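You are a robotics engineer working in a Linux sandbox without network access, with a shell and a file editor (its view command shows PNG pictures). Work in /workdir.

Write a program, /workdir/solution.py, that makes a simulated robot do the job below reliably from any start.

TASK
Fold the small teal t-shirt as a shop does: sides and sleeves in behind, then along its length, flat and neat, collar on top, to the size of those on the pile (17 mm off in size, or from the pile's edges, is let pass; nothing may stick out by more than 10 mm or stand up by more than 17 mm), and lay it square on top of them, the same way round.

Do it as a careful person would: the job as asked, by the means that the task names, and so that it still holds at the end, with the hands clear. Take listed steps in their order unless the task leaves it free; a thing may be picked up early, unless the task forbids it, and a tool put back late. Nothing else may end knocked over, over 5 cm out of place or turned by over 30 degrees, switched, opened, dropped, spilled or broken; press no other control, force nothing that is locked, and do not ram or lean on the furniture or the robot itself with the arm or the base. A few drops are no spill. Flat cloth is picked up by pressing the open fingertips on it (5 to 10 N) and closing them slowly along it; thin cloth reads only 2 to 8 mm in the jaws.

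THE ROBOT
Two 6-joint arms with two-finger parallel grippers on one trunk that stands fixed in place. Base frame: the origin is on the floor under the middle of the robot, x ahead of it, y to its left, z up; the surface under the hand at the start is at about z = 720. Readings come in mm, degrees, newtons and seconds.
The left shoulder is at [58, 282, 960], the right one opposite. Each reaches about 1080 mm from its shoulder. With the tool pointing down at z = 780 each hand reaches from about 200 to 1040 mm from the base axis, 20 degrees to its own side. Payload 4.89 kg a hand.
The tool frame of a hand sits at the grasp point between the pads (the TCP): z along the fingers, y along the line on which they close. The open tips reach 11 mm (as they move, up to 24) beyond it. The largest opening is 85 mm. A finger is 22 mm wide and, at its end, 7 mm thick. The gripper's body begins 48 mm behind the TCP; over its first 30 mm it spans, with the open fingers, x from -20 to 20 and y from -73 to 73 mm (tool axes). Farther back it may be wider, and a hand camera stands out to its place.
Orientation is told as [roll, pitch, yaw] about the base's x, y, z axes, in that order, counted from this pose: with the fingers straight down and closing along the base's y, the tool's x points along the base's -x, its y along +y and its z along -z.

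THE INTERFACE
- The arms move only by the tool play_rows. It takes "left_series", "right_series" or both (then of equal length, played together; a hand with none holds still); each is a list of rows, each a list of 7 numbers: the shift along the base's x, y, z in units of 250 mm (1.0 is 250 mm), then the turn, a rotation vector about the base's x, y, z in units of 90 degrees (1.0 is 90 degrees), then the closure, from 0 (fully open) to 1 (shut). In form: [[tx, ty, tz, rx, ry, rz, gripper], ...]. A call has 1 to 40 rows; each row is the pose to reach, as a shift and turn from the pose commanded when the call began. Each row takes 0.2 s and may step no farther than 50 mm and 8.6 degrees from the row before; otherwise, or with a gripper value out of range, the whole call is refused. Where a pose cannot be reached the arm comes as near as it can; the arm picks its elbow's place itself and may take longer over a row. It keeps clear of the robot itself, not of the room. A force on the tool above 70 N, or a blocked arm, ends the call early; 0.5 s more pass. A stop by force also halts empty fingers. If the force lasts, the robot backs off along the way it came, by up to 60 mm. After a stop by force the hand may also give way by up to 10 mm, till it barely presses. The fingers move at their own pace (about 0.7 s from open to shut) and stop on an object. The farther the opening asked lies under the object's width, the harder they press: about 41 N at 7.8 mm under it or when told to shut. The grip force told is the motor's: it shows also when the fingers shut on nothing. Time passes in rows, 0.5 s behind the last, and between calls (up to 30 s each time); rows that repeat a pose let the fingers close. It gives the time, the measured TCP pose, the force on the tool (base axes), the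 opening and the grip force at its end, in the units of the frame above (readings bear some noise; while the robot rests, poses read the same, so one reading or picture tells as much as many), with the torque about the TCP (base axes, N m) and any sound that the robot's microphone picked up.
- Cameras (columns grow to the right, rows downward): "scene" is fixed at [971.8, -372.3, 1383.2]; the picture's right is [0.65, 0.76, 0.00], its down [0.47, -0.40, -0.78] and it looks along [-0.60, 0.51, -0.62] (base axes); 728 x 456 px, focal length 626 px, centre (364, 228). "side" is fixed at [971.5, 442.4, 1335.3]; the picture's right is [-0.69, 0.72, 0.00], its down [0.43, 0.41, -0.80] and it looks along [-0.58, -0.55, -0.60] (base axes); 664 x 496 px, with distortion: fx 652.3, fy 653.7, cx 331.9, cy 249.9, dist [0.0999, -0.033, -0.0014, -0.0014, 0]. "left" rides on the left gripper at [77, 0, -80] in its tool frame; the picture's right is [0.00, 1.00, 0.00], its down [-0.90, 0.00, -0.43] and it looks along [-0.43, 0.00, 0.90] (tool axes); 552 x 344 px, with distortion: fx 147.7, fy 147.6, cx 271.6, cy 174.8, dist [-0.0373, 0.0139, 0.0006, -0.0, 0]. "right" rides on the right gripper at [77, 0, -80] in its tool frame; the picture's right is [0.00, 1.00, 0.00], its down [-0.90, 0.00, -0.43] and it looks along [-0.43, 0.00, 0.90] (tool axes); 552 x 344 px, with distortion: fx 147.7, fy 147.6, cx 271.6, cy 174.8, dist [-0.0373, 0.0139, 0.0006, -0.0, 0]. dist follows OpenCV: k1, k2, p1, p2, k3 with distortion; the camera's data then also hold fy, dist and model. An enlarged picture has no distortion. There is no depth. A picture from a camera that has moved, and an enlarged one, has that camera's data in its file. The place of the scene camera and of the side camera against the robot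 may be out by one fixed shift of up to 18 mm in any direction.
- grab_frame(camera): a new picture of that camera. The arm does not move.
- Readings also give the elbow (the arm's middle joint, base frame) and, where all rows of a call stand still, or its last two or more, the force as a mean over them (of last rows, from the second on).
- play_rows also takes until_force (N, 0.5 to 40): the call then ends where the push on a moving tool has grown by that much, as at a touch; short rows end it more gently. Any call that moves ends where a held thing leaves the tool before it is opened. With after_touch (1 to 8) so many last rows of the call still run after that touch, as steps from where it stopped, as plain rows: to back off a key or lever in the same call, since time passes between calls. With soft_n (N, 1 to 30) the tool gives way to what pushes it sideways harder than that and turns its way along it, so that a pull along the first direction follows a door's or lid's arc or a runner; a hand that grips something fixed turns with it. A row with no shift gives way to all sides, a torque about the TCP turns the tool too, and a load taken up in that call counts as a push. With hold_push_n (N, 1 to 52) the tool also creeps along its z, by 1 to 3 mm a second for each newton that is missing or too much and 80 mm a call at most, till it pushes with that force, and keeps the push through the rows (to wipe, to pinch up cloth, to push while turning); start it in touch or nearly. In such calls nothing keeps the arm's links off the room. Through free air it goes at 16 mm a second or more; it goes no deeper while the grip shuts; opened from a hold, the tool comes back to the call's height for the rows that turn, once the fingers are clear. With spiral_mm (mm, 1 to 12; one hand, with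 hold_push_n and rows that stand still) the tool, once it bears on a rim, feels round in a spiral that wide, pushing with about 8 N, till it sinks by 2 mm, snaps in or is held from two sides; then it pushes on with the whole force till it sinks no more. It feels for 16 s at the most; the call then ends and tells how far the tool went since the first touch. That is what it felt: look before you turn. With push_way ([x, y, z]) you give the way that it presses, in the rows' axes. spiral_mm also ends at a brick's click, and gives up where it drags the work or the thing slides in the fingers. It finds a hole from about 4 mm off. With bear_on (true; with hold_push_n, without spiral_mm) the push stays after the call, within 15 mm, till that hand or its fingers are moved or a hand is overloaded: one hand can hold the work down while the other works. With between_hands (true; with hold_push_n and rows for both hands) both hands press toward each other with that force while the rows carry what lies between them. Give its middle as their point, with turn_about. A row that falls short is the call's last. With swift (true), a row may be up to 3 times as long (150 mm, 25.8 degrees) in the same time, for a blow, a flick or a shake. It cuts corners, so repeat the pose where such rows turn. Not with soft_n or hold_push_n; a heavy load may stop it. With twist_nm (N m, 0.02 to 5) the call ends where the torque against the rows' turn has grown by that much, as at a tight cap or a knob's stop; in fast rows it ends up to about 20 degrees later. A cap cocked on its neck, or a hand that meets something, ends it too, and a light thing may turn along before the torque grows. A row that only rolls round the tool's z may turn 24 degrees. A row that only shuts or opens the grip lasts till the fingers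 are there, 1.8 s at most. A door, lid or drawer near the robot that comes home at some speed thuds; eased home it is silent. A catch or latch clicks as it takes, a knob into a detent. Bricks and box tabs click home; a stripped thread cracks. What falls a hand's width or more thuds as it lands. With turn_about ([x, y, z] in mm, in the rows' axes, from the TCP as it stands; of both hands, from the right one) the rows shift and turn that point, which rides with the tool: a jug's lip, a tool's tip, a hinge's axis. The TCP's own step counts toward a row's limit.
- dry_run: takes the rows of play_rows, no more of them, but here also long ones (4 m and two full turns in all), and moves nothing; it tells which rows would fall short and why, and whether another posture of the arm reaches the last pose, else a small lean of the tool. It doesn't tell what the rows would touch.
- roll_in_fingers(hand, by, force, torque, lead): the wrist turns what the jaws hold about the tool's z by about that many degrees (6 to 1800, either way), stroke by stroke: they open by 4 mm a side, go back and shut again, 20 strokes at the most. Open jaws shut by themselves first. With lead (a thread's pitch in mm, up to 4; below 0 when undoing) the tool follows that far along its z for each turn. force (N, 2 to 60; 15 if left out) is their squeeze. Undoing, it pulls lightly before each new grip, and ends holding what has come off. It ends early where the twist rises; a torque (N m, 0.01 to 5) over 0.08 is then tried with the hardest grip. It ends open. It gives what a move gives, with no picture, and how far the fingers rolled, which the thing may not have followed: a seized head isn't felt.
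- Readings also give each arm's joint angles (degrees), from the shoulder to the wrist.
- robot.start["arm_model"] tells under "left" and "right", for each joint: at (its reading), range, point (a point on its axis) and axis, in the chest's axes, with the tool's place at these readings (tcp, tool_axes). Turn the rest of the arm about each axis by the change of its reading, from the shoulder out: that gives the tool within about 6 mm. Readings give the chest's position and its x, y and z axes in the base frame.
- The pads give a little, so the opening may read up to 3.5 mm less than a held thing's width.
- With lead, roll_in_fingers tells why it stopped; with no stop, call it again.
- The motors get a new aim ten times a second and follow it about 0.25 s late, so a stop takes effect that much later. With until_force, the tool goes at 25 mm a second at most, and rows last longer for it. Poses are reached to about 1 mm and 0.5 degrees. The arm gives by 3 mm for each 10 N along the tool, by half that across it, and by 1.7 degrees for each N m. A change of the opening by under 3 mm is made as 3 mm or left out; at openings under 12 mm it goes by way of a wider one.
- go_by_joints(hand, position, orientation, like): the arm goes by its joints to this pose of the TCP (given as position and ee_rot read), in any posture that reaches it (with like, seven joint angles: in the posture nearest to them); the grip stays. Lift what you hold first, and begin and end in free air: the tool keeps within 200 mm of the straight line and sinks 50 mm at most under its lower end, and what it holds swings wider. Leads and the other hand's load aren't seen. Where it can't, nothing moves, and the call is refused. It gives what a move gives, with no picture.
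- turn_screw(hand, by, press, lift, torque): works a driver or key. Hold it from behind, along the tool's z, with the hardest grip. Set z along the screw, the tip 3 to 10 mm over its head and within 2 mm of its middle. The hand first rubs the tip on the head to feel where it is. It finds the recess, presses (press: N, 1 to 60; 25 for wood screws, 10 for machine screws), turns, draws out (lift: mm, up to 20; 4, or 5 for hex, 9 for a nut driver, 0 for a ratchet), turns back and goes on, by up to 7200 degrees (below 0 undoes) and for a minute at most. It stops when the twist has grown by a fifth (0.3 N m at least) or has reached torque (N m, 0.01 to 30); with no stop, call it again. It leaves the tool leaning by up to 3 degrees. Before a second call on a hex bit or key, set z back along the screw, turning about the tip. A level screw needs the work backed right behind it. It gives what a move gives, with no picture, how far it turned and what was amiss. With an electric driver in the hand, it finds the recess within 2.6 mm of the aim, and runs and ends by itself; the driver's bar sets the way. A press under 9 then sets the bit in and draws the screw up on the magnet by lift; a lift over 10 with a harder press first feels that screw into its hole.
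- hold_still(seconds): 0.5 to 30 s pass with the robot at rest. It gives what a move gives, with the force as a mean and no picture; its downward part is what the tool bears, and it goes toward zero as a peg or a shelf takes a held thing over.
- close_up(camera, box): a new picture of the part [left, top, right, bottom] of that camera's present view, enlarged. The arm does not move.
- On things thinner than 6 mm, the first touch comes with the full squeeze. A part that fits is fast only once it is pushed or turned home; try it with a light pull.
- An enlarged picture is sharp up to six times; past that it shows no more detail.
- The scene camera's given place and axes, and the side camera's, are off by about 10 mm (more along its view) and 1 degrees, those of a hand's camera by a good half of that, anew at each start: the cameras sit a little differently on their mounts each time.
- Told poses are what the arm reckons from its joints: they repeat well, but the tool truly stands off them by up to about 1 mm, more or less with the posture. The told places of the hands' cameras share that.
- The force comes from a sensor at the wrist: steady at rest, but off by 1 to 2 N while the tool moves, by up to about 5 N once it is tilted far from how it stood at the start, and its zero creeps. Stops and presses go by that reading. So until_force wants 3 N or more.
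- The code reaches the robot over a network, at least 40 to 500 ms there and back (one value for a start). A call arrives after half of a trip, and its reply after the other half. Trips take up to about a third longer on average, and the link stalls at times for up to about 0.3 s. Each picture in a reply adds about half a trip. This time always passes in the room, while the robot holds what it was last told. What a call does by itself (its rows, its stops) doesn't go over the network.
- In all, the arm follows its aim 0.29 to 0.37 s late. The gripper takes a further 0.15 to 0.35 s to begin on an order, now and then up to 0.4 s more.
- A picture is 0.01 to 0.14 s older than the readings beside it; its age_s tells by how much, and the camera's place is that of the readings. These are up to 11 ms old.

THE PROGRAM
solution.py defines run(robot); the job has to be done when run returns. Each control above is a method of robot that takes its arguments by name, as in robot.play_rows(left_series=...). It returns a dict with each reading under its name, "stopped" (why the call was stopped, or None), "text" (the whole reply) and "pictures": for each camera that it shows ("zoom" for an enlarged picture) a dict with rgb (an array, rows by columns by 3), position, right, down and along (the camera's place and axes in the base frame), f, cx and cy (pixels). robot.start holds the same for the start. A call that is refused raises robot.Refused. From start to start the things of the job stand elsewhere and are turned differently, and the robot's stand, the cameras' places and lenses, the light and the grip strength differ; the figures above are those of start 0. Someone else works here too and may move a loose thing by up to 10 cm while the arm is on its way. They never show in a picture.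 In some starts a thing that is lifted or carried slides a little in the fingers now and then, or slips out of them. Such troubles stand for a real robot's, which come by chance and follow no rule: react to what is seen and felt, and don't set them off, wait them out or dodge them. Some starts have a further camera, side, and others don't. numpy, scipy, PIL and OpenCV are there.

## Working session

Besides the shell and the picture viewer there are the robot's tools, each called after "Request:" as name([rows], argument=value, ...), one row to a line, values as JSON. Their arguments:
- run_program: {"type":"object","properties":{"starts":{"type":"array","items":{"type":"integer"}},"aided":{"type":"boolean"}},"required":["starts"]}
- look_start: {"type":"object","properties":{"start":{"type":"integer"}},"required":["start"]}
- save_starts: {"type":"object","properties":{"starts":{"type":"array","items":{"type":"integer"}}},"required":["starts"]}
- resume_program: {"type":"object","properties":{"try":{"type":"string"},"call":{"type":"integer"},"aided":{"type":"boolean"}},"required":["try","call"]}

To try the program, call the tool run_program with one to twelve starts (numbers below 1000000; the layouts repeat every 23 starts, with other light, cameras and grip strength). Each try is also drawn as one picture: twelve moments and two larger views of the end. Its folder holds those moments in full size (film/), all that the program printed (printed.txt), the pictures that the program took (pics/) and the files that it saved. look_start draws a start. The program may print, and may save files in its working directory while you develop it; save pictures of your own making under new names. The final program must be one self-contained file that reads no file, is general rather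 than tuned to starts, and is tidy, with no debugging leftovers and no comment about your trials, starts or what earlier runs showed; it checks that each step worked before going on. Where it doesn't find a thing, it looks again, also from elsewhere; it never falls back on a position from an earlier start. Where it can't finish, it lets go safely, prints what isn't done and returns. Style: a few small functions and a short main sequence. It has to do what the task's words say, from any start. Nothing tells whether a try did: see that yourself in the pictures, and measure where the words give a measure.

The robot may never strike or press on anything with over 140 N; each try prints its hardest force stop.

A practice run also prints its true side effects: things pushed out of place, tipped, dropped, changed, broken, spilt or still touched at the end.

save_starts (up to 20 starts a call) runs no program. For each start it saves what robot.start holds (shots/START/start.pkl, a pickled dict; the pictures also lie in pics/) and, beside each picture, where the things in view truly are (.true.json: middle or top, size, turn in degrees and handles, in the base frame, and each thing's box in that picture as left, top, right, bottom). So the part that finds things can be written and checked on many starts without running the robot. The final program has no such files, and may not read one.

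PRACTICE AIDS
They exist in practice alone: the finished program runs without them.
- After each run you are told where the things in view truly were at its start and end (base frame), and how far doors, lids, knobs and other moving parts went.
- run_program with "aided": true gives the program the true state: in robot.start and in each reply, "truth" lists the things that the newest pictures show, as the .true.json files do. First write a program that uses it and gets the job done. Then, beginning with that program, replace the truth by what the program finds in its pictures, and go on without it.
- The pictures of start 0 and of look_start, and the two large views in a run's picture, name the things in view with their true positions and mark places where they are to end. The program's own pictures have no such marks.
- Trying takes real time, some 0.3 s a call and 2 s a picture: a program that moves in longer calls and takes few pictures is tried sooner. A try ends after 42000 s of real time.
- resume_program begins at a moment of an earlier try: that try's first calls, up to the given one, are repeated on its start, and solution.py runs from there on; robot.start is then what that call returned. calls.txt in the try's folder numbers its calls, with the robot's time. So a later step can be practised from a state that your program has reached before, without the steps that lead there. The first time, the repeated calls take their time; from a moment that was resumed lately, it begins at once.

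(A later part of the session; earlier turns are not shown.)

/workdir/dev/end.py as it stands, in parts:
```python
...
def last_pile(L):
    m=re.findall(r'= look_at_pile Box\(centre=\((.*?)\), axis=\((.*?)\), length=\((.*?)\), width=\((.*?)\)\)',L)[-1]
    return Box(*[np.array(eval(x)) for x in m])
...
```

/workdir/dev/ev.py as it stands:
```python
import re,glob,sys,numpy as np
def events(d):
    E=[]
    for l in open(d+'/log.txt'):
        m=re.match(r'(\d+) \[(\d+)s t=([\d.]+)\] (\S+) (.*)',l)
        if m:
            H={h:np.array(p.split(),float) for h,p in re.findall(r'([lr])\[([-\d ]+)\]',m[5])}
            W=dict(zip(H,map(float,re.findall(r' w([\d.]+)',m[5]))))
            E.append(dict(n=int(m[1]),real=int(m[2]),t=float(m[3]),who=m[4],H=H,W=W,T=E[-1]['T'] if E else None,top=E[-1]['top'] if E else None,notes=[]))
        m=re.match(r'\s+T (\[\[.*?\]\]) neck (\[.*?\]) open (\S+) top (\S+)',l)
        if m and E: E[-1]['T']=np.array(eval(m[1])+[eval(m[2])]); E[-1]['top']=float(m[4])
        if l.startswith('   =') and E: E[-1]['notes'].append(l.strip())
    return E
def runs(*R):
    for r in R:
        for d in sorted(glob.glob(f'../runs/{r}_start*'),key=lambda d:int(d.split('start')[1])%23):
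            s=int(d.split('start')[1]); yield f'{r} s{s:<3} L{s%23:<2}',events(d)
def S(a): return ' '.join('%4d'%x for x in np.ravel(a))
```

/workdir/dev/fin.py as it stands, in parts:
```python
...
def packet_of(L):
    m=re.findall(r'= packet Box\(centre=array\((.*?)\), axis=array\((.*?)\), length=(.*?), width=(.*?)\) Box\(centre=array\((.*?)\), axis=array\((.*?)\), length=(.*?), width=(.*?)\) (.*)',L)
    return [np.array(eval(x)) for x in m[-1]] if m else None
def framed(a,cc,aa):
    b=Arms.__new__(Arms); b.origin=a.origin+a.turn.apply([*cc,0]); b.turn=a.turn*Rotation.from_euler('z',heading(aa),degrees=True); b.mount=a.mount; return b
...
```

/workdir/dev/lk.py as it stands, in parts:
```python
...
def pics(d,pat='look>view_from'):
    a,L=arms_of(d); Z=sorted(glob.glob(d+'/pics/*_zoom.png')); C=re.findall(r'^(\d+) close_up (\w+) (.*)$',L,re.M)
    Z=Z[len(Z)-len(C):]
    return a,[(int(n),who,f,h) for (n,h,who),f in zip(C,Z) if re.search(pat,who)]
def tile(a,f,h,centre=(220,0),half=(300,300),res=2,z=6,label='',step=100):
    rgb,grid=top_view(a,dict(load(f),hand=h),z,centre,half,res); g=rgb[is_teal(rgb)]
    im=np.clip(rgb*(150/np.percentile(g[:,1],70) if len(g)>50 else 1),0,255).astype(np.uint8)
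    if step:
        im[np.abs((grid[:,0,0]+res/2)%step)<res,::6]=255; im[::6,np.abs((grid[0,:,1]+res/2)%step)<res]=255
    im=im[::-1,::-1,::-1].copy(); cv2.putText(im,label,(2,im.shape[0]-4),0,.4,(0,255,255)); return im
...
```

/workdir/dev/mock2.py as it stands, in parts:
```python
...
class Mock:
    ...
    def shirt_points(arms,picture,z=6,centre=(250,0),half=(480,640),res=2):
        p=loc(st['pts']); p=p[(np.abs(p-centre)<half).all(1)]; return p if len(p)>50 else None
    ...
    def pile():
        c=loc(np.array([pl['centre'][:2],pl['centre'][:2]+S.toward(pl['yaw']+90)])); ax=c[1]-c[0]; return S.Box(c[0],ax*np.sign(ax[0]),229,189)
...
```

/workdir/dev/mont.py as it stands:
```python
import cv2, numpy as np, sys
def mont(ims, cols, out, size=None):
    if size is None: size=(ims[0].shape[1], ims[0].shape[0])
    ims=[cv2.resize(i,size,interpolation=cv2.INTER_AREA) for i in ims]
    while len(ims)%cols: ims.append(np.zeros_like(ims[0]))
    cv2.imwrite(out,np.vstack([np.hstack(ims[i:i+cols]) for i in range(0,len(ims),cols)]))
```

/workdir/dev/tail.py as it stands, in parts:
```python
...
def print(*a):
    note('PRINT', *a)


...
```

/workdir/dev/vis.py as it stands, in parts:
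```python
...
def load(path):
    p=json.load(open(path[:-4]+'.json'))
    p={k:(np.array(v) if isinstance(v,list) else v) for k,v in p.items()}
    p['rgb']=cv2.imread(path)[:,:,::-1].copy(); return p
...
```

```bash
cd /workdir/dev; cat fin.py | head -40; cat lk.py
```

```text
import sys
from lk import *
def packet_of(L):
    m=re.findall(r'= packet Box\(centre=array\((.*?)\), axis=array\((.*?)\), length=(.*?), width=(.*?)\) Box\(centre=array\((.*?)\), axis=array\((.*?)\), length=(.*?), width=(.*?)\) (.*)',L)
    return [np.array(eval(x)) for x in m[-1]] if m else None
def framed(a,cc,aa):
    b=Arms.__new__(Arms); b.origin=a.origin+a.turn.apply([*cc,0]); b.turn=a.turn*Rotation.from_euler('z',heading(aa),degrees=True); b.mount=a.mount; return b
if __name__=='__main__':
    run=sys.argv[1]; S=sys.argv[2:] or sorted([d.split('start')[1] for d in glob.glob(f'../runs/{run}_start*')],key=int)
    ims=[]
    for s in S:
        d=f'../runs/{run}_start{s}'; a,P=pics(d); L=open(d+'/log.txt').read(); m=packet_of(L)
        if not m: continue
        c,ax,ln,w,pc,pax,pl,pw,h=m
        pk=[p for p in P if 'fold_length' in p[1]][-1:]; fn=[p for p in P if 'check_result' in p[1]][-1:]
        if not fn: continue
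        for p,cc,aa,z in((pk[0],c,ax,14),(fn[0],pc,pax,h+10)):
            im=tile(framed(a,cc,aa),p[2],p[3],(0,0),(150,125),1.0,z,f's{s}',0); cv2.rectangle(im,(125-94,150-114),(125+94,150+114),(255,255,255),1); ims.append(im)
    mont(ims,6,'v.png',(250,300))
import sys,re,glob,json,os
from p_base import *
from vis import load
from mont import mont
import pickle
def arms_of(d):
    L=open(d+'/log.txt').read(); o,ang,m=json.loads(re.findall(r'FRAME (.*)',L)[-1])
    a=Arms.__new__(Arms); a.origin=np.array(o); a.turn=Rotation.from_euler('z',ang,degrees=True); a.mount={h:np.array(v) for h,v in m.items()}
    return a,L
def pics(d,pat='look>view_from'):
    a,L=arms_of(d); Z=sorted(glob.glob(d+'/pics/*_zoom.png')); C=re.findall(r'^(\d+) close_up (\w+) (.*)$',L,re.M)
    Z=Z[len(Z)-len(C):]
    return a,[(int(n),who,f,h) for (n,h,who),f in zip(C,Z) if re.search(pat,who)]
def tile(a,f,h,centre=(220,0),half=(300,300),res=2,z=6,label='',step=100):
    rgb,grid=top_view(a,dict(load(f),hand=h),z,centre,half,res); g=rgb[is_teal(rgb)]
    im=np.clip(rgb*(150/np.percentile(g[:,1],70) if len(g)>50 else 1),0,255).astype(np.uint8)
    if step:
        im[np.abs((grid[:,0,0]+res/2)%step)<res,::6]=255; im[::6,np.abs((grid[0,:,1]+res/2)%step)<res]=255
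    im=im[::-1,::-1,::-1].copy(); cv2.putText(im,label,(2,im.shape[0]-4),0,.4,(0,255,255)); return im
if __name__=='__main__':
    run=sys.argv[1]; idx=[int(i) for i in sys.argv[2].split(',')]; res=float(sys.argv[3]); cols=int(sys.argv[4]); S=sys.argv[5:] or sorted([d.split('start')[1] for d in glob.glob(f'../runs/{run}_start*')],key=int)
    ims=[]
    for s in S:
        a,P=pics(f'../runs/{run}_start{s}')
        for i in idx:
            ims.append(tile(a,P[i][2],P[i][3],res=res,label=f's{s} #{P[i][0]}') if -len(P)<=i<len(P) else np.zeros((10,10,3),np.uint8))
    mont(ims,cols,'v.png',(int(600/res),)*2)
```

```bash
cd /workdir/dev; cat > seq.py <<'E'
from lk import *
run=sys.argv[1]; ims=[]
for s in sys.argv[2:]:
    d=f'../runs/{run}_start{s}'; a,P=pics(d); L=open(d+'/log.txt').read(); lane=eval(re.findall(r'hem_place (\(.*\))',L)[-1])[1]
    F=[p for p in P if 'spread' in p[1] and 'open_up' not in p[1]][-1:]; S=[p for p in P if 'fold_side' in p[1]]; K=[p for p in P if 'fold_length' in p[1]][-1:]
    for p in F+S[1:2]+S[-1:]+K: ims.append(tile(a,p[2],p[3],(205,lane),(255,225),1.3,8,f's{s} #{p[0]}',50))
mont(ims,4,'v.png',(346,392))
E
python3 seq.py 028 174 147 124 99
```

```text
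(no output)
```

View /workdir/dev/v.png

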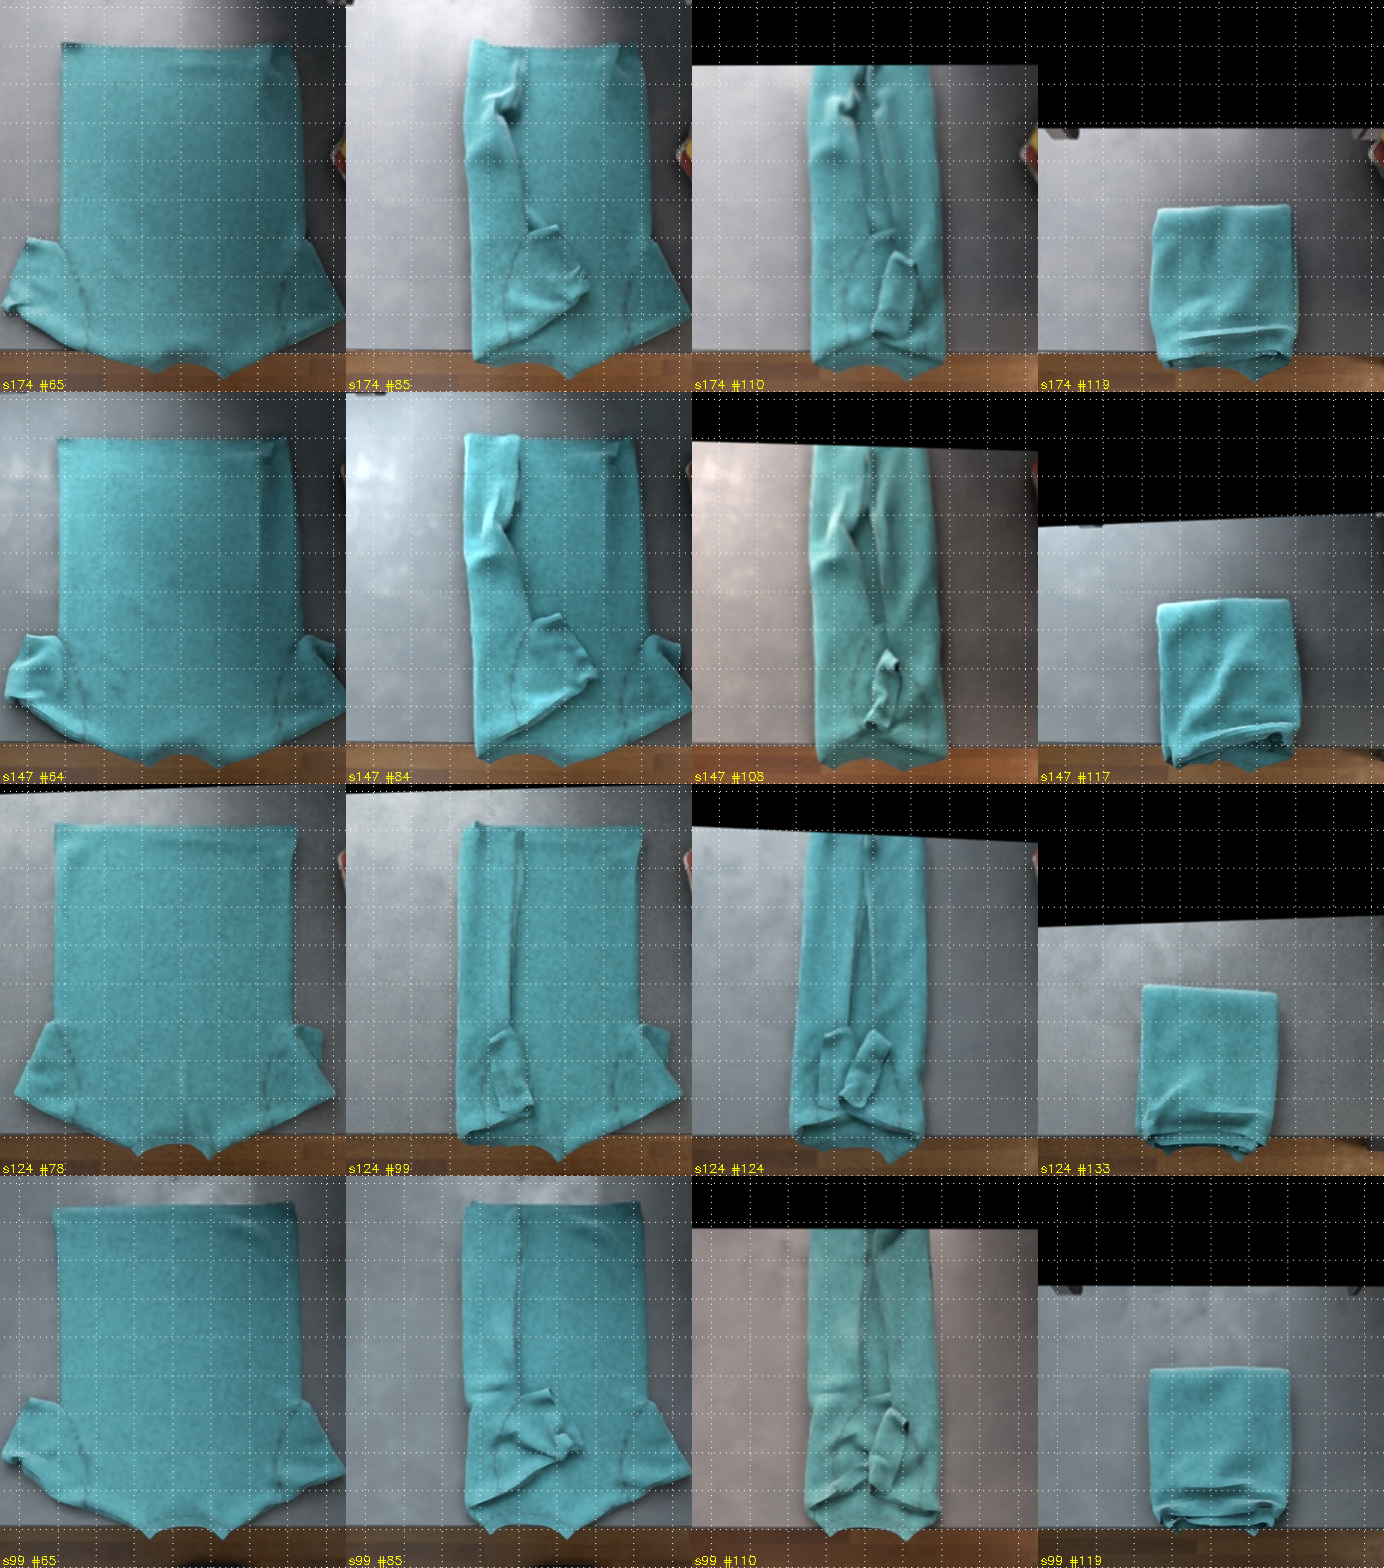

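```bash
cd /workdir/dev; cat > seq2.py <<'E'
from lk import *
run=sys.argv[1]; ims=[]
for s in sys.argv[2:]:
    d=f'../runs/{run}_start{s}'; a,P=pics(d); L=open(d+'/log.txt').read(); lane=eval(re.findall(r'hem_place (\(.*\))',L)[-1])[1]
    S=[p for p in P if 'fold_side' in p[1]]; S=[p for i,p in enumerate(S) if i==0 or p[0]-S[i-1][0]>2]
    for p in S[:4]: ims.append(tile(a,p[2],p[3],(225,lane),(265,235),2.0,8,f's{s} #{p[0]}',50))
mont(ims,8,'v.png',(235,265))
E
python3 seq2.py 028 174 147 124 99 95 104 119 130 158 225 248 271; for s in 174 147 99; do grep -E -A1 'fold_edge|turn_over|fold_sleeve|fold_side>let_go' ../runs/028_start$s/log.txt | grep -v -E '^--|close_up|grab|approach|touch_down|Grip' | head -16 | sed 's/.*\] [a-z_>]*>\([a-z_]*\) /\1 /' | cut -c1-110; echo; done
```

```text
pinch l[349 40 16 2 0 -2] F[-0.4 0.5 -0.4] w1.7  
      T [[395, 39, 29], [408, -243, 6], [38, -285, 3], [58, 123, 13]] neck [-16, -106, -12] open 0.94 top 759.
turn_over l[350 -89 16 2 13 20] F[-0.5 -0.1 0.5] w1.7  
      T [[394, -91, 18], [408, -243, 6], [38, -285, 3], [124, 111, 13]] neck [-12, -95, 0] open 0.81 top 753.0
let_go l[351 -122 86 2 17 18] F[-0.5 -0.1 -0.3] w27.5  
      T [[393, -93, 9], [408, -243, 6], [38, -285, 3], [124, 111, 13]] neck [-12, -95, 0] open 0.82 top 755.0
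      T [[393, -93, 9], [408, -243, 6], [38, -285, 3], [130, 110, 11]] neck [-12, -95, 0] open 0.82 top 755.0
pinch l[130 100 16 2 0 -3] F[-0.4 -0.3 -0.1] w2.3  
      T [[393, -93, 9], [408, -243, 6], [38, -285, 3], [129, 101, 23]] neck [-11, -95, 0] open 0.82 top 755.0
turn_over l[84 -133 24 2 0 0] F[0.4 0.5 0.6] w2.3  
      T [[393, -93, 10], [408, -243, 6], [38, -285, 3], [82, -133, 31]] neck [-15, -102, -8] open 0.7 top 752.
fold_sleeve l[85 -152 24 2 0 0] F[-0.1 0.7 -0.4] w2.3  
      T [[392, -93, 10], [408, -243, 6], [38, -285, 3], [83, -151, 31]] neck [-15, -106, -11] open 0.69 top 75
      T [[392, -93, 10], [408, -243, 6], [38, -285, 3], [83, -151, 31]] neck [-15, -106, -12] open 0.69 top 75
fold_sleeve l[85 -159 24 2 -1 45] F[-1.0 0.2 0.9] w2.3  
      T [[392, -93, 10], [408, -243, 6], [38, -285, 3], [83, -164, 30]] neck [-15, -106, -12] open 0.69 top 75

pinch l[343 43 16 3 0 -2] F[0.2 0.0 -0.2] w1.9  
      T [[391, 60, 10], [401, -238, 5], [51, -317, 5], [55, 115, 13]] neck [-16, -104, -14] open 0.93 top 743.
turn_over l[346 -85 16 3 -1 25] F[-0.3 -0.5 0.1] w1.9  
      T [[397, -90, 12], [401, -238, 5], [50, -317, 5], [122, 104, 14]] neck [-13, -94, -2] open 0.81 top 756.
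let_go l[348 -119 87 3 -1 25] F[0.2 -0.9 0.2] w28.1  
      T [[396, -89, 12], [401, -238, 5], [50, -317, 5], [122, 104, 14]] neck [-13, -94, -2] open 0.81 top 757.
      T [[396, -89, 12], [401, -238, 5], [50, -317, 5], [121, 105, 12]] neck [-13, -94, -2] open 0.81 top 757.
pinch l[130 94 16 3 0 -3] F[-0.1 -0.3 -0.6] w2.9  
      T [[397, -89, 13], [401, -238, 5], [50, -317, 5], [121, 93, 27]] neck [-13, -94, -2] open 0.81 top 756.0
turn_over l[88 -128 24 3 0 0] F[0.5 -0.6 0.4] w2.9  
      T [[395, -93, 18], [401, -238, 5], [50, -317, 5], [78, -129, 36]] neck [-15, -97, -7] open 0.69 top 763.
      T [[395, -93, 18], [401, -238, 5], [50, -317, 5], [78, -129, 35]] neck [-15, -97, -7] open 0.69 top 762.
fold_sleeve l[89 -157 24 3 0 0] F[0.2 0.2 0.1] w2.9  
      T [[395, -93, 19], [401, -238, 5], [51, -317, 5], [80, -158, 35]] neck [-15, -103, -12] open 0.68 top 76
fold_sleeve l[91 -171 24 3 -2 45] F[-0.5 -1.4 0.4] w2.9  
      T [[395, -94, 18], [401, -238, 5], [51, -317, 5], [82, -181, 32]] neck [-16, -103, -12] open 0.68 top 75

      T [[415, 162, 3], [424, -154, 7], [64, -209, 3], [83, 205, 14]] neck [1, -16, 2] open 0.95 top 744.0
pinch l[366 138 16 2 0 -2] F[-0.5 0.2 -0.7] w2.4  
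      T [[409, 157, 11], [424, -154, 7], [63, -209, 3], [87, 206, 14]] neck [2, -15, 2] open 0.93 top 746.0
turn_over l[367 6 16 2 2 24] F[0.1 0.3 0.7] w2.4  
      T [[414, 8, 25], [424, -154, 7], [63, -209, 3], [144, 189, 14]] neck [6, -9, 4] open 0.81 top 748.0
let_go l[368 -29 86 2 7 22] F[-0.1 -0.2 0.0] w28.4  
      T [[414, 7, 25], [424, -154, 7], [63, -209, 3], [144, 189, 14]] neck [6, -9, 4] open 0.81 top 748.0
      T [[414, 7, 25], [424, -154, 7], [63, -209, 3], [145, 191, 4]] neck [6, -9, 4] open 0.81 top 748.0
pinch l[154 187 16 2 0 -3] F[0.3 -0.1 0.2] w2.8  
      T [[413, 7, 25], [424, -154, 7], [63, -209, 3], [144, 186, 17]] neck [7, -9, 4] open 0.8 top 748.0
turn_over l[108 -32 23 2 0 0] F[0.6 -0.2 0.7] w2.8  
      T [[411, -1, 22], [424, -154, 7], [63, -209, 3], [98, -32, 25]] neck [5, -11, 2] open 0.7 top 753.0
fold_sleeve l[110 -50 23 2 0 0] F[0.4 0.6 0.2] w2.8  
      T [[411, -2, 22], [424, -154, 7], [63, -209, 3], [99, -50, 25]] neck [4, -13, 2] open 0.69 top 753.0
      T [[411, -2, 22], [424, -154, 7], [63, -209, 3], [99, -51, 25]] neck [4, -13, 2] open 0.69 top 754.0
fold_sleeve l[109 -60 24 2 -1 45] F[-0.1 -0.3 1.3] w2.8  
```

View /workdir/dev/v.png

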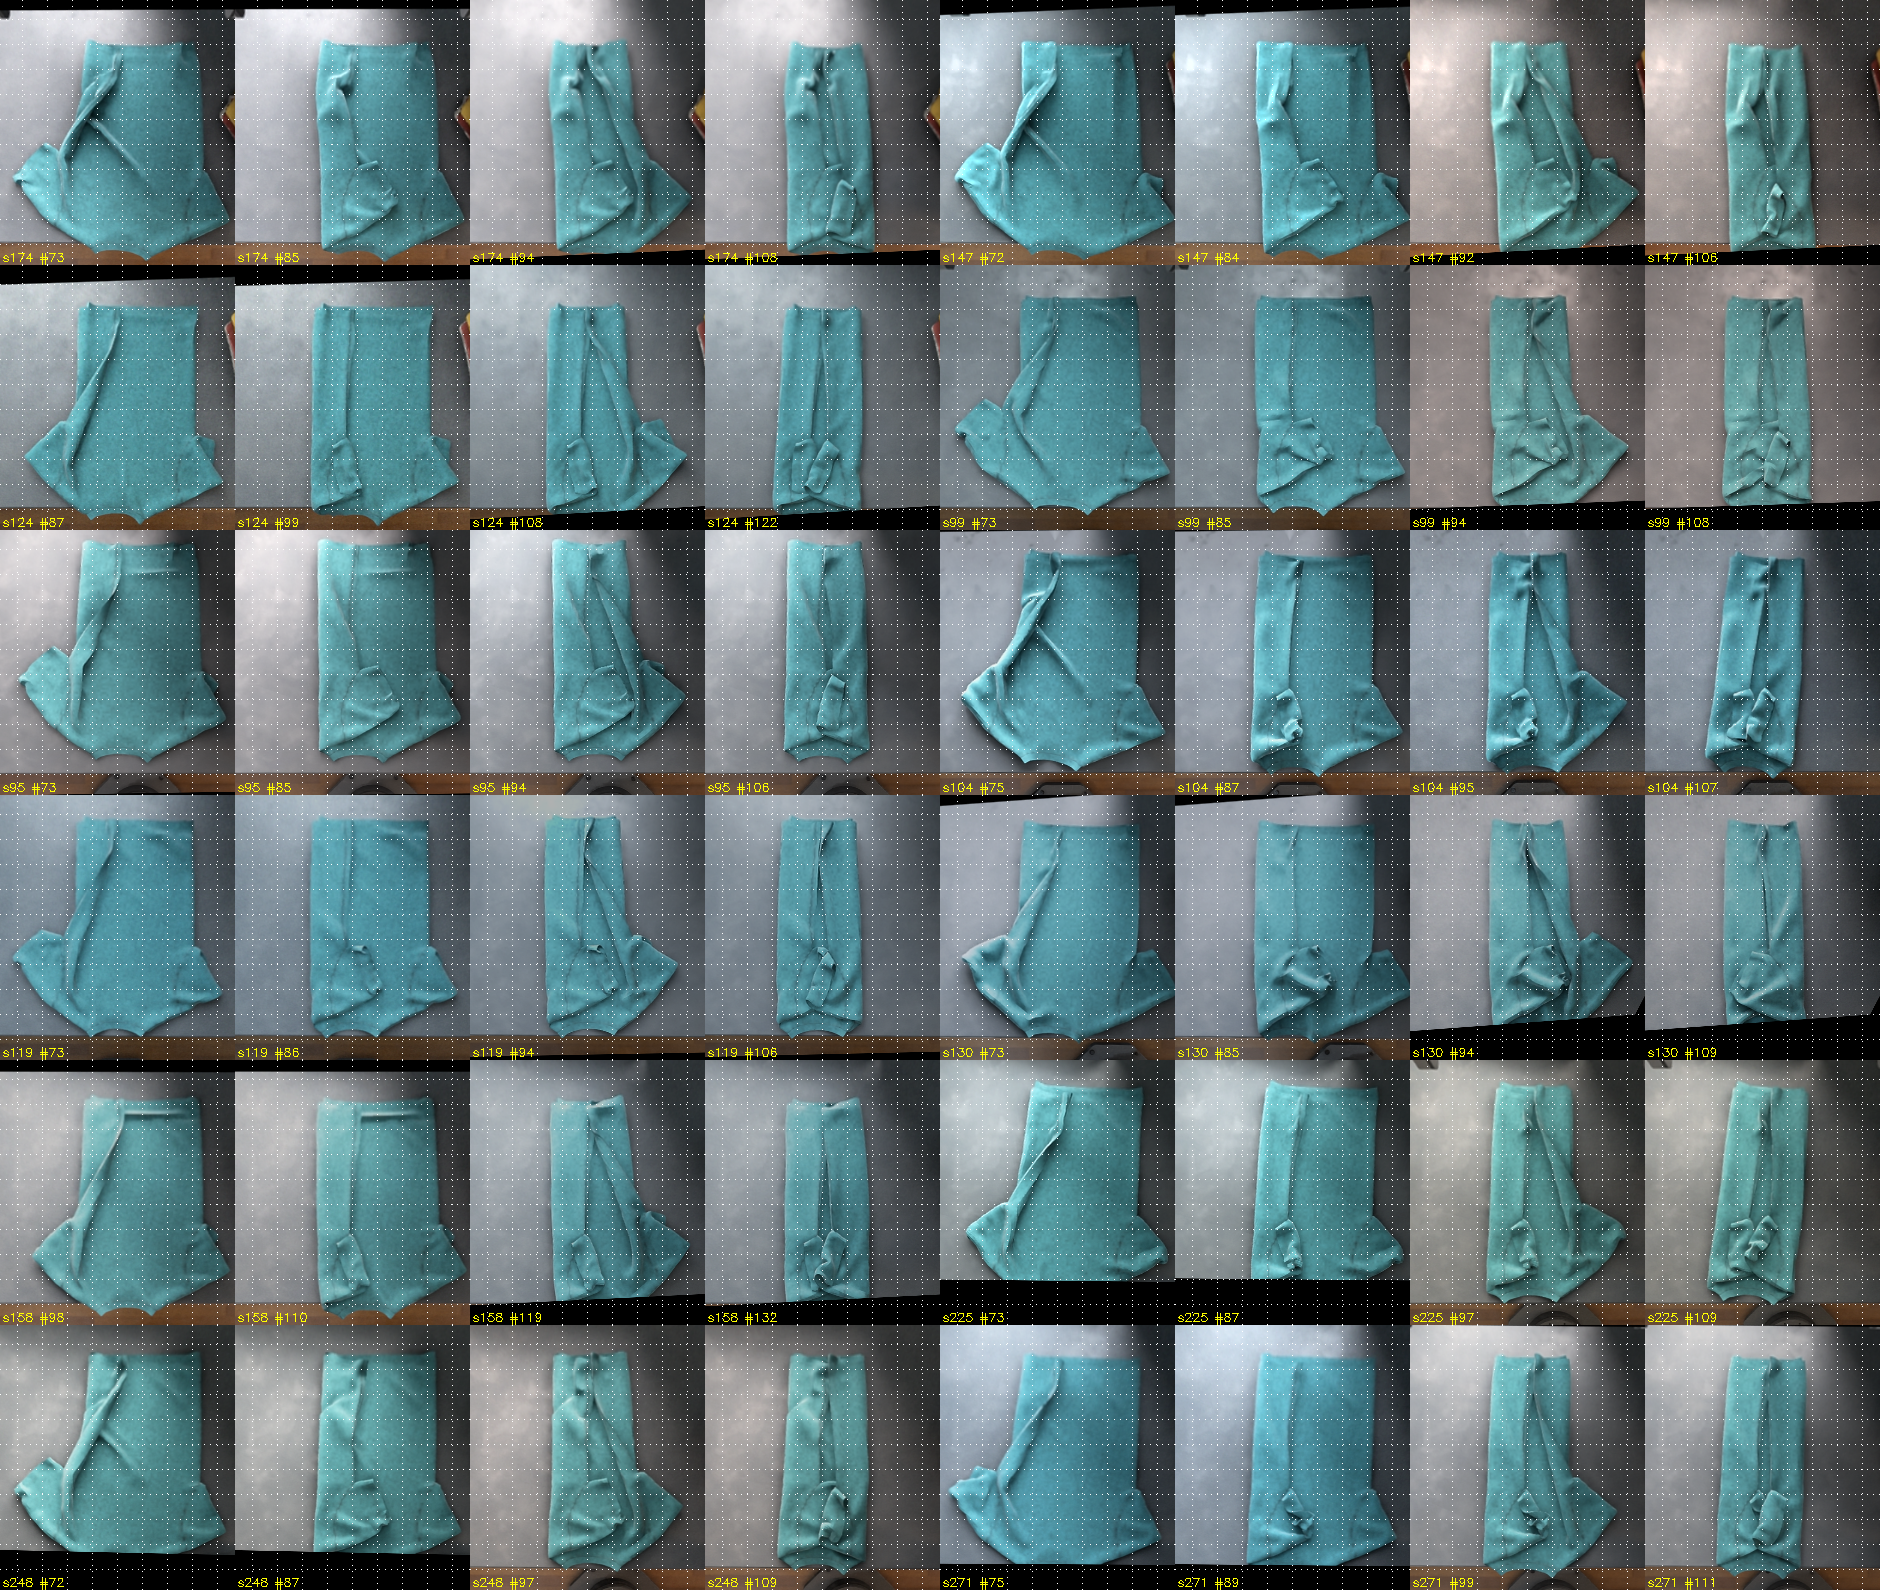

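```bash
cd /workdir/dev; cat > hc3.py <<'E'
from ev import *
print('tip station: flat, after edge, after sleeve (L | R) ; hem corners out: strip, packet, hung, end')
for name,E in runs(*sys.argv[1:]):
    try:
        k=[i for i,e in enumerate(E) if 'fold_edge' in e['who']][0]
        G=[e for e in E[k:] if 'fold_side>let_go' in e['who']]
        if len(G)!=4: print(name,'folds',len(G)); continue
        T0=E[k-1]['T']; li=0 if T0[0,1]>T0[1,1] else 1; ls=2 if T0[2,1]>T0[3,1] else 3; ri,rs=1-li,5-ls
        ax=(T0[0,:2]+T0[1,:2])/2-T0[4,:2]; ax/=np.linalg.norm(ax)
        st=lambda T,i:(T[i,:2]-T0[4,:2])@ax+18
        f=lambda w:[e for e in E[k:] if e['who'].endswith(w)][-1]
        P=f('fold_length>let_go')['T']; c=f('lift_packet>pinch'); H=f('lift_packet'); mid=lambda e:(e['H']['l'][1]+e['H']['r'][1])/2
        S_=G[3]['T']; ms=(S_[0,1]+S_[1,1])/2
        print(name,S([st(T0,ls),st(G[0]['T'],ls),st(G[1]['T'],ls)]),' |',S([st(G[1]['T'],rs),st(G[2]['T'],rs),st(G[3]['T'],rs)]),' ; hemx',S([st(S_,li)-st(T0,li),st(S_,ri)-st(T0,ri)]),' gap',S([S_[li,1]-S_[ri,1]]),' pk',S([c['T'][li,1]-mid(c),mid(c)-c['T'][ri,1]]),' hung',S([H['T'][li,1]-mid(H),mid(H)-H['T'][ri,1]]),' z',S([S_[li,2],S_[ri,2]]))
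    except Exception as e: print(name,'-')
E
python3 hc3.py 025 026 028
```

```text
tip station: flat, after edge, after sleeve (L | R) ; hem corners out: strip, packet, hung, end
025 s73  L4   103  159  107  |   75  114   70  ; hemx   -7  -16  gap   17  pk   -7   32  hung   34   24  z   27   19
025 s52  L6    73  107   64  |   74  110   68  ; hemx  -12  -13  gap   18  pk   27   -3  hung   22   20  z   18    6
025 s53  L7   107  159  115  |  100  152  107  ; hemx   -1  -12  gap   -1  pk   15   16  hung   47   38  z    7   26
025 s78  L9    91  148   96  |   71  108   57  ; hemx  -10  -24  gap   20  pk   11   16  hung   26   40  z   18   25
025 s80  L11  103  154   93  |   78  115   74  ; hemx   -8  -22  gap   19  pk   -8   31  hung    4   25  z   16   33
025 s105 L13  100  159  121  |   97  145  103  ; hemx   -8  -18  gap   23  pk   40    8  hung   63   16  z   16   12
025 s82  L13  105  169  109  |   99  125   84  ; hemx  -16  -16  gap   16  pk   27   24  hung   26   37  z   13   17
025 s84  L15   78  126   63  |   83  100   72  ; hemx  -16  -20  gap   20  pk   36    6  hung   46   25  z   17   27
025 s63  L17 -
025 s133 L18 -
025 s156 L18   73  126   68  |   39   75   51  ; hemx  -20   -4  gap   22  pk   23   34  hung  123   44  z   20   16
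025 s112 L20  100  148  105  |   76  110   72  ; hemx   -5  -16  gap   27  pk   26    3  hung   47   14  z   19   30
026 s96  L4   102  153   93  |   95  146  103  ; hemx   -7  -11  gap  -19  pk   19   44  hung   26   53  z    6   28
026 s76  L7   109  163  121  |   77  104   67  ; hemx  -11  -19  gap   14  pk   54   27  hung   87   32  z   14   14
026 s101 L9  -
026 s151 L13   87  129   77  |   81   95   62  ; hemx  -16  -21  gap    8  pk   80   16  hung   72   58  z   14   34
026 s128 L13  105  168  122  |   94  141  103  ; hemx   -7  -13  gap   17  pk   25   66  hung   57   57  z   24    9
026 s60  L14  101  171  120  |  109  163  110  ; hemx   -8  -18  gap   21  pk   14   -2  hung   43   22  z   18   19
026 s107 L15   95  122   82  |   65  100   61  ; hemx  -13   -5  gap  -12  pk   -6   26  hung   14   44  z    7   15
026 s86  L17   91  142   88  |  103  158   99  ; hemx   -6   -5  gap   14  pk   -9   19  hung    4   19  z   27   12
026 s202 L18   73  105   67  |   57  108   63  ; hemx  -29  -13  gap   11  pk   38   14  hung   63   48  z   16   18
026 s179 L18   70  123   66  |   44   89   44  ; hemx  -20   -1  gap   14  pk   57    9  hung  103   24  z   22   24
026 s135 L20   90  151  102  |   99  158  114  ; hemx  -17  -29  gap   12  pk   -7   48  hung   22   29  z   13   30
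026 s67  L21   99  155  103  |  102  162  104  ; hemx   -1   -8  gap   14  pk   22   16  hung   18   17  z   17   25
028 s95  L3   103  168  110  |   78  113   70  ; hemx   -9  -11  gap    0  pk   14    4  hung   28   19  z   13   25
028 s119 L4    94  154   96  |   81  131   68  ; hemx   -7  -14  gap   33  pk   28   40  hung   56   39  z   16   30
028 s99  L7   110  170  115  |   70  119   64  ; hemx  -12  -12  gap   20  pk   27   48  hung   28   54  z   23   26
028 s124 L9    73  116   60  |   74  127   68  ; hemx  -16  -11  gap    6  pk   32   25  hung   41   48  z   11   19
028 s147 L9    96  163  117  |   76  128   60  ; hemx  -18  -24  gap    6  pk   23   52  hung   63   59  z   20   22
028 s104 L12   87  143   75  |   79  129   69  ; hemx  -23  -16  gap    3  pk   39  -23  hung   34   17  z   11   24
028 s174 L13   97  165  114  |   66  100   52  ; hemx  -20  -25  gap   20  pk   39   62  hung   77   54  z   21   25
028 s130 L15  110  164  115  |   96  153   99  ; hemx  -16  -11  gap   -3  pk   14   27  hung   15   30  z    5   25
028 s248 L18 -
028 s271 L18  100  149  107  |   76  121   70  ; hemx  -15   -9  gap    5  pk   58    5  hung   59   21  z   15   31
028 s225 L18 -
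028 s158 L20   77  121   56  |   73  118   71  ; hemx  -17  -10  gap    1  pk    7   32  hung   35   39  z    9   21
```

```bash
cd /workdir/dev; cat > hc4.py <<'E'
from ev import *
for name,E in runs(*sys.argv[1:]):
    out=[]
    for i,e in enumerate(E):
        if e['who'].endswith('lay_out>let_go') and ('by_hem' in e['who']):
            T0=e['T']; ls=2 if T0[2,1]>T0[3,1] else 3; rs=5-ls
            c=(T0[0,:2]+T0[1,:2])/2; ax=c-T0[4,:2]; L=np.linalg.norm(ax); ax/=L; pp=np.array([-ax[1],ax[0]])
            f=lambda i:'(%3d %3d z%2d)'%(432-(c-T0[i,:2])@ax,abs((T0[i,:2]-c)@pp),T0[i,2])
            out.append(('turn' if 'turn_by' in e['who'] else 'lay ')+' L'+f(ls)+' R'+f(rs)+' hem %d'%np.linalg.norm(T0[0,:2]-T0[1,:2]))
    sh=sum(e['who'].endswith('let_go') and 'open_up>lay_out' in e['who'] for e in E)
    print(name,'shake2' if sh else '      ',' | '.join(out))
E
python3 hc4.py 024 025 026 028
```

```text
024 s47  L1  shake2 turn L( 84 207 z 9) R( 73 193 z 6) hem 316
024 s48  L2  shake2 turn L( 98 196 z12) R( 92 211 z12) hem 304
024 s50  L4  shake2 turn L( 90 212 z14) R( 64 181 z 4) hem 315
024 s54  L8  shake2 turn L( 76 212 z15) R( 65 184 z 1) hem 317
024 s55  L9         
024 s57  L11 shake2 turn L( 87 194 z 9) R( 66 177 z 4) hem 325
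024 s59  L13 shake2 
024 s61  L15 shake2 turn L(101 227 z16) R( 66 176 z 3) hem 310
024 s110 L18 shake2 turn L( 95 231 z15) R( 66 180 z 6) hem 309 | lay  L( 80 181 z14) R( 73 183 z 5) hem 302 | lay  L( 68 177 z 9) R( 71 181 z 5) hem 303
024 s87  L18 shake2 turn L( 83 197 z10) R( 60 179 z 4) hem 319 | lay  L( 74 158 z 3) R( 70 179 z 5) hem 298 | lay  L( 67 153 z 3) R( 75 179 z 3) hem 304
024 s65  L19 shake2 turn L( 74 172 z13) R( 65 182 z 6) hem 299
024 s89  L20 shake2 turn L( 80 195 z14) R( 58 172 z 2) hem 317
025 s73  L4  shake2 turn L( 95 220 z12) R( 67 193 z 1) hem 321
025 s52  L6  shake2 turn L( 81 185 z15) R(101 238 z12) hem 318 | lay  L( 68 159 z 8) R( 69 178 z 1) hem 308
025 s53  L7  shake2 turn L( 99 221 z17) R( 93 232 z 6) hem 301
025 s78  L9  shake2 turn L( 90 191 z13) R( 71 206 z 5) hem 304
025 s80  L11 shake2 turn L( 95 220 z14) R( 70 174 z 1) hem 318
025 s105 L13 shake2 turn L( 94 226 z13) R( 90 235 z12) hem 294
025 s82  L13 shake2 turn L( 97 227 z15) R( 91 172 z27) hem 303
025 s84  L15 shake2 turn L( 76 187 z 8) R( 82 139 z23) hem 310
025 s63  L17 shake2 
025 s133 L18 shake2 turn L( 94 232 z12) R( 74 177 z 1) hem 301
025 s156 L18 shake2 turn L( 91 236 z13) R( 58 154 z 2) hem 313
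025 s112 L20 shake2 turn L( 97 221 z12) R( 72 184 z 3) hem 316
026 s96  L4  shake2 turn L( 96 208 z15) R( 88 218 z 9) hem 293
026 s76  L7  shake2 turn L( 96 227 z13) R( 64 185 z 1) hem 290
026 s101 L9  shake2 turn L(104 216 z16) R( 52 133 z 2) hem 271 | lay  L( 85 158 z10) R( 57 168 z 3) hem 268 | lay  L( 95 176 z13) R( 65 163 z 1) hem 273
026 s151 L13 shake2 turn L( 87 200 z13) R( 83 116 z21) hem 291 | lay  L( 90 202 z15) R( 79 115 z19) hem 308 | lay  L( 88 198 z16) R( 82 111 z18) hem 319
026 s128 L13 shake2 turn L( 99 227 z11) R( 89 234 z10) hem 296
026 s60  L14 shake2 turn L( 92 220 z14) R(101 231 z16) hem 327
026 s107 L15 shake2 turn L( 88 120 z17) R( 92 227 z 5) hem 299 | lay  L( 87 117 z16) R( 60 165 z 3) hem 301 | lay  L( 95 115 z16) R( 65 166 z 3) hem 300
026 s86  L17 shake2 turn L( 88 200 z17) R(101 232 z18) hem 317
026 s202 L18 shake2 turn L( 94 209 z12) R( 79 193 z 5) hem 309
026 s179 L18 shake2 turn L( 93 216 z15) R( 67 185 z 1) hem 320
026 s135 L20 shake2 turn L( 90 199 z17) R( 99 237 z14) hem 321
026 s67  L21 shake2 turn L( 93 214 z14) R( 95 238 z11) hem 317
028 s95  L3  shake2 turn L( 95 229 z14) R( 70 176 z 1) hem 305
028 s119 L4  shake2 turn L( 91 226 z11) R( 78 194 z 1) hem 315
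028 s99  L7  shake2 turn L(105 216 z14) R( 66 195 z 3) hem 316
028 s124 L9  shake2 turn L( 71 192 z 5) R( 93 232 z12) hem 292 | lay  L( 72 186 z 5) R( 72 190 z 6) hem 306
028 s147 L9  shake2 turn L( 94 216 z13) R( 74 214 z 5) hem 298
028 s104 L12 shake2 turn L( 80 189 z14) R( 70 200 z 3) hem 318
028 s174 L13 shake2 turn L( 89 227 z13) R( 58 179 z 3) hem 298
028 s130 L15 shake2 turn L( 99 205 z17) R( 85 228 z 8) hem 298
028 s248 L18 shake2 turn L( 91 229 z13) R( 67 183 z 1) hem 317
028 s271 L18 shake2 turn L( 91 218 z13) R( 67 192 z 1) hem 321
028 s225 L18 shake2 turn L( 79 196 z13) R( 87 218 z13) hem 312
028 s158 L20 shake2 turn L( 90 222 z15) R( 77 213 z12) hem 314 | lay  L( 73 189 z 8) R( 67 182 z 1) hem 314 | lay  L( 74 186 z 9) R( 70 182 z 1) hem 309
```

```bash
cd /workdir/dev; cat > po.py <<'E'
from end import *
run=sys.argv[1]; ims=[]
for s in sys.argv[2:]:
    d=f'../runs/{run}_start{s}'; a,P=pics(d,'_stereo'); L=open(d+'/log.txt').read(); h=packet_of(L)[-1]; pile=last_pile(L); b=framed(a,pile.centre,pile.axis); out=f's{s:<4}'
    for p in P[1::3]:
        pts=shirt_points(b,dict(load(p[2]),hand=p[3]),h+12,centre=(0,0),half=(170,150),res=1.0)
        x=np.percentile(pts[:,0],(.03,99.97)); y=np.percentile(pts[:,1],(.03,99.97))
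        out+=' | %3.0f %3.0f %3.0f %3.0f'%(-x[0]-114.5,x[1]-114.5,y[1]-94.5,-y[0]-94.5)
    print(out)
E
python3 po.py 028 95 99 104 119 124 130 147 158 174 271; python3 hm.py 028 174 130 104 271 >/dev/null; python3 - <<'E'
import cv2
im=cv2.imread('/workdir/dev/v.png'); print(im.shape)
E
```

```text
s95   |  -2  -2   2  -2 |  -2  -2   2  -2 |  -2  -2   2  -2
s99   |  -0  -5  -2  -0 |   0  -4  -4  -0 |   0  -4  -2  -0
s104  |  -2   2   2   4 |  -0   2   2   6 |  -0   2   2   6
s119  |  -4   2   0   6 |  -4   2   0   4 |  -4   2   2   6
s124  |  -4   2  -0   8 |  -2   2  -0   8 |  -0   2  -0   8
s130  |   2  -4  -4 -10 |   4  -2  -4 -10 |   4  -4  -4 -10
s147  |  -4   8   4  10 |  -2   8   4  10 |  -2   8   4  10
s158  |   2  -2  -4  -2 |   2  -2  -4  -2 |   4  -2  -4  -0
s174  |  -4   6  15  -2 |  -2   6  14  -2 |  -2   6  14  -0
s271  |  16  -0   6   0 |  20   0   4   2 |  18  -0   4   2
(840, 1500, 3)
```

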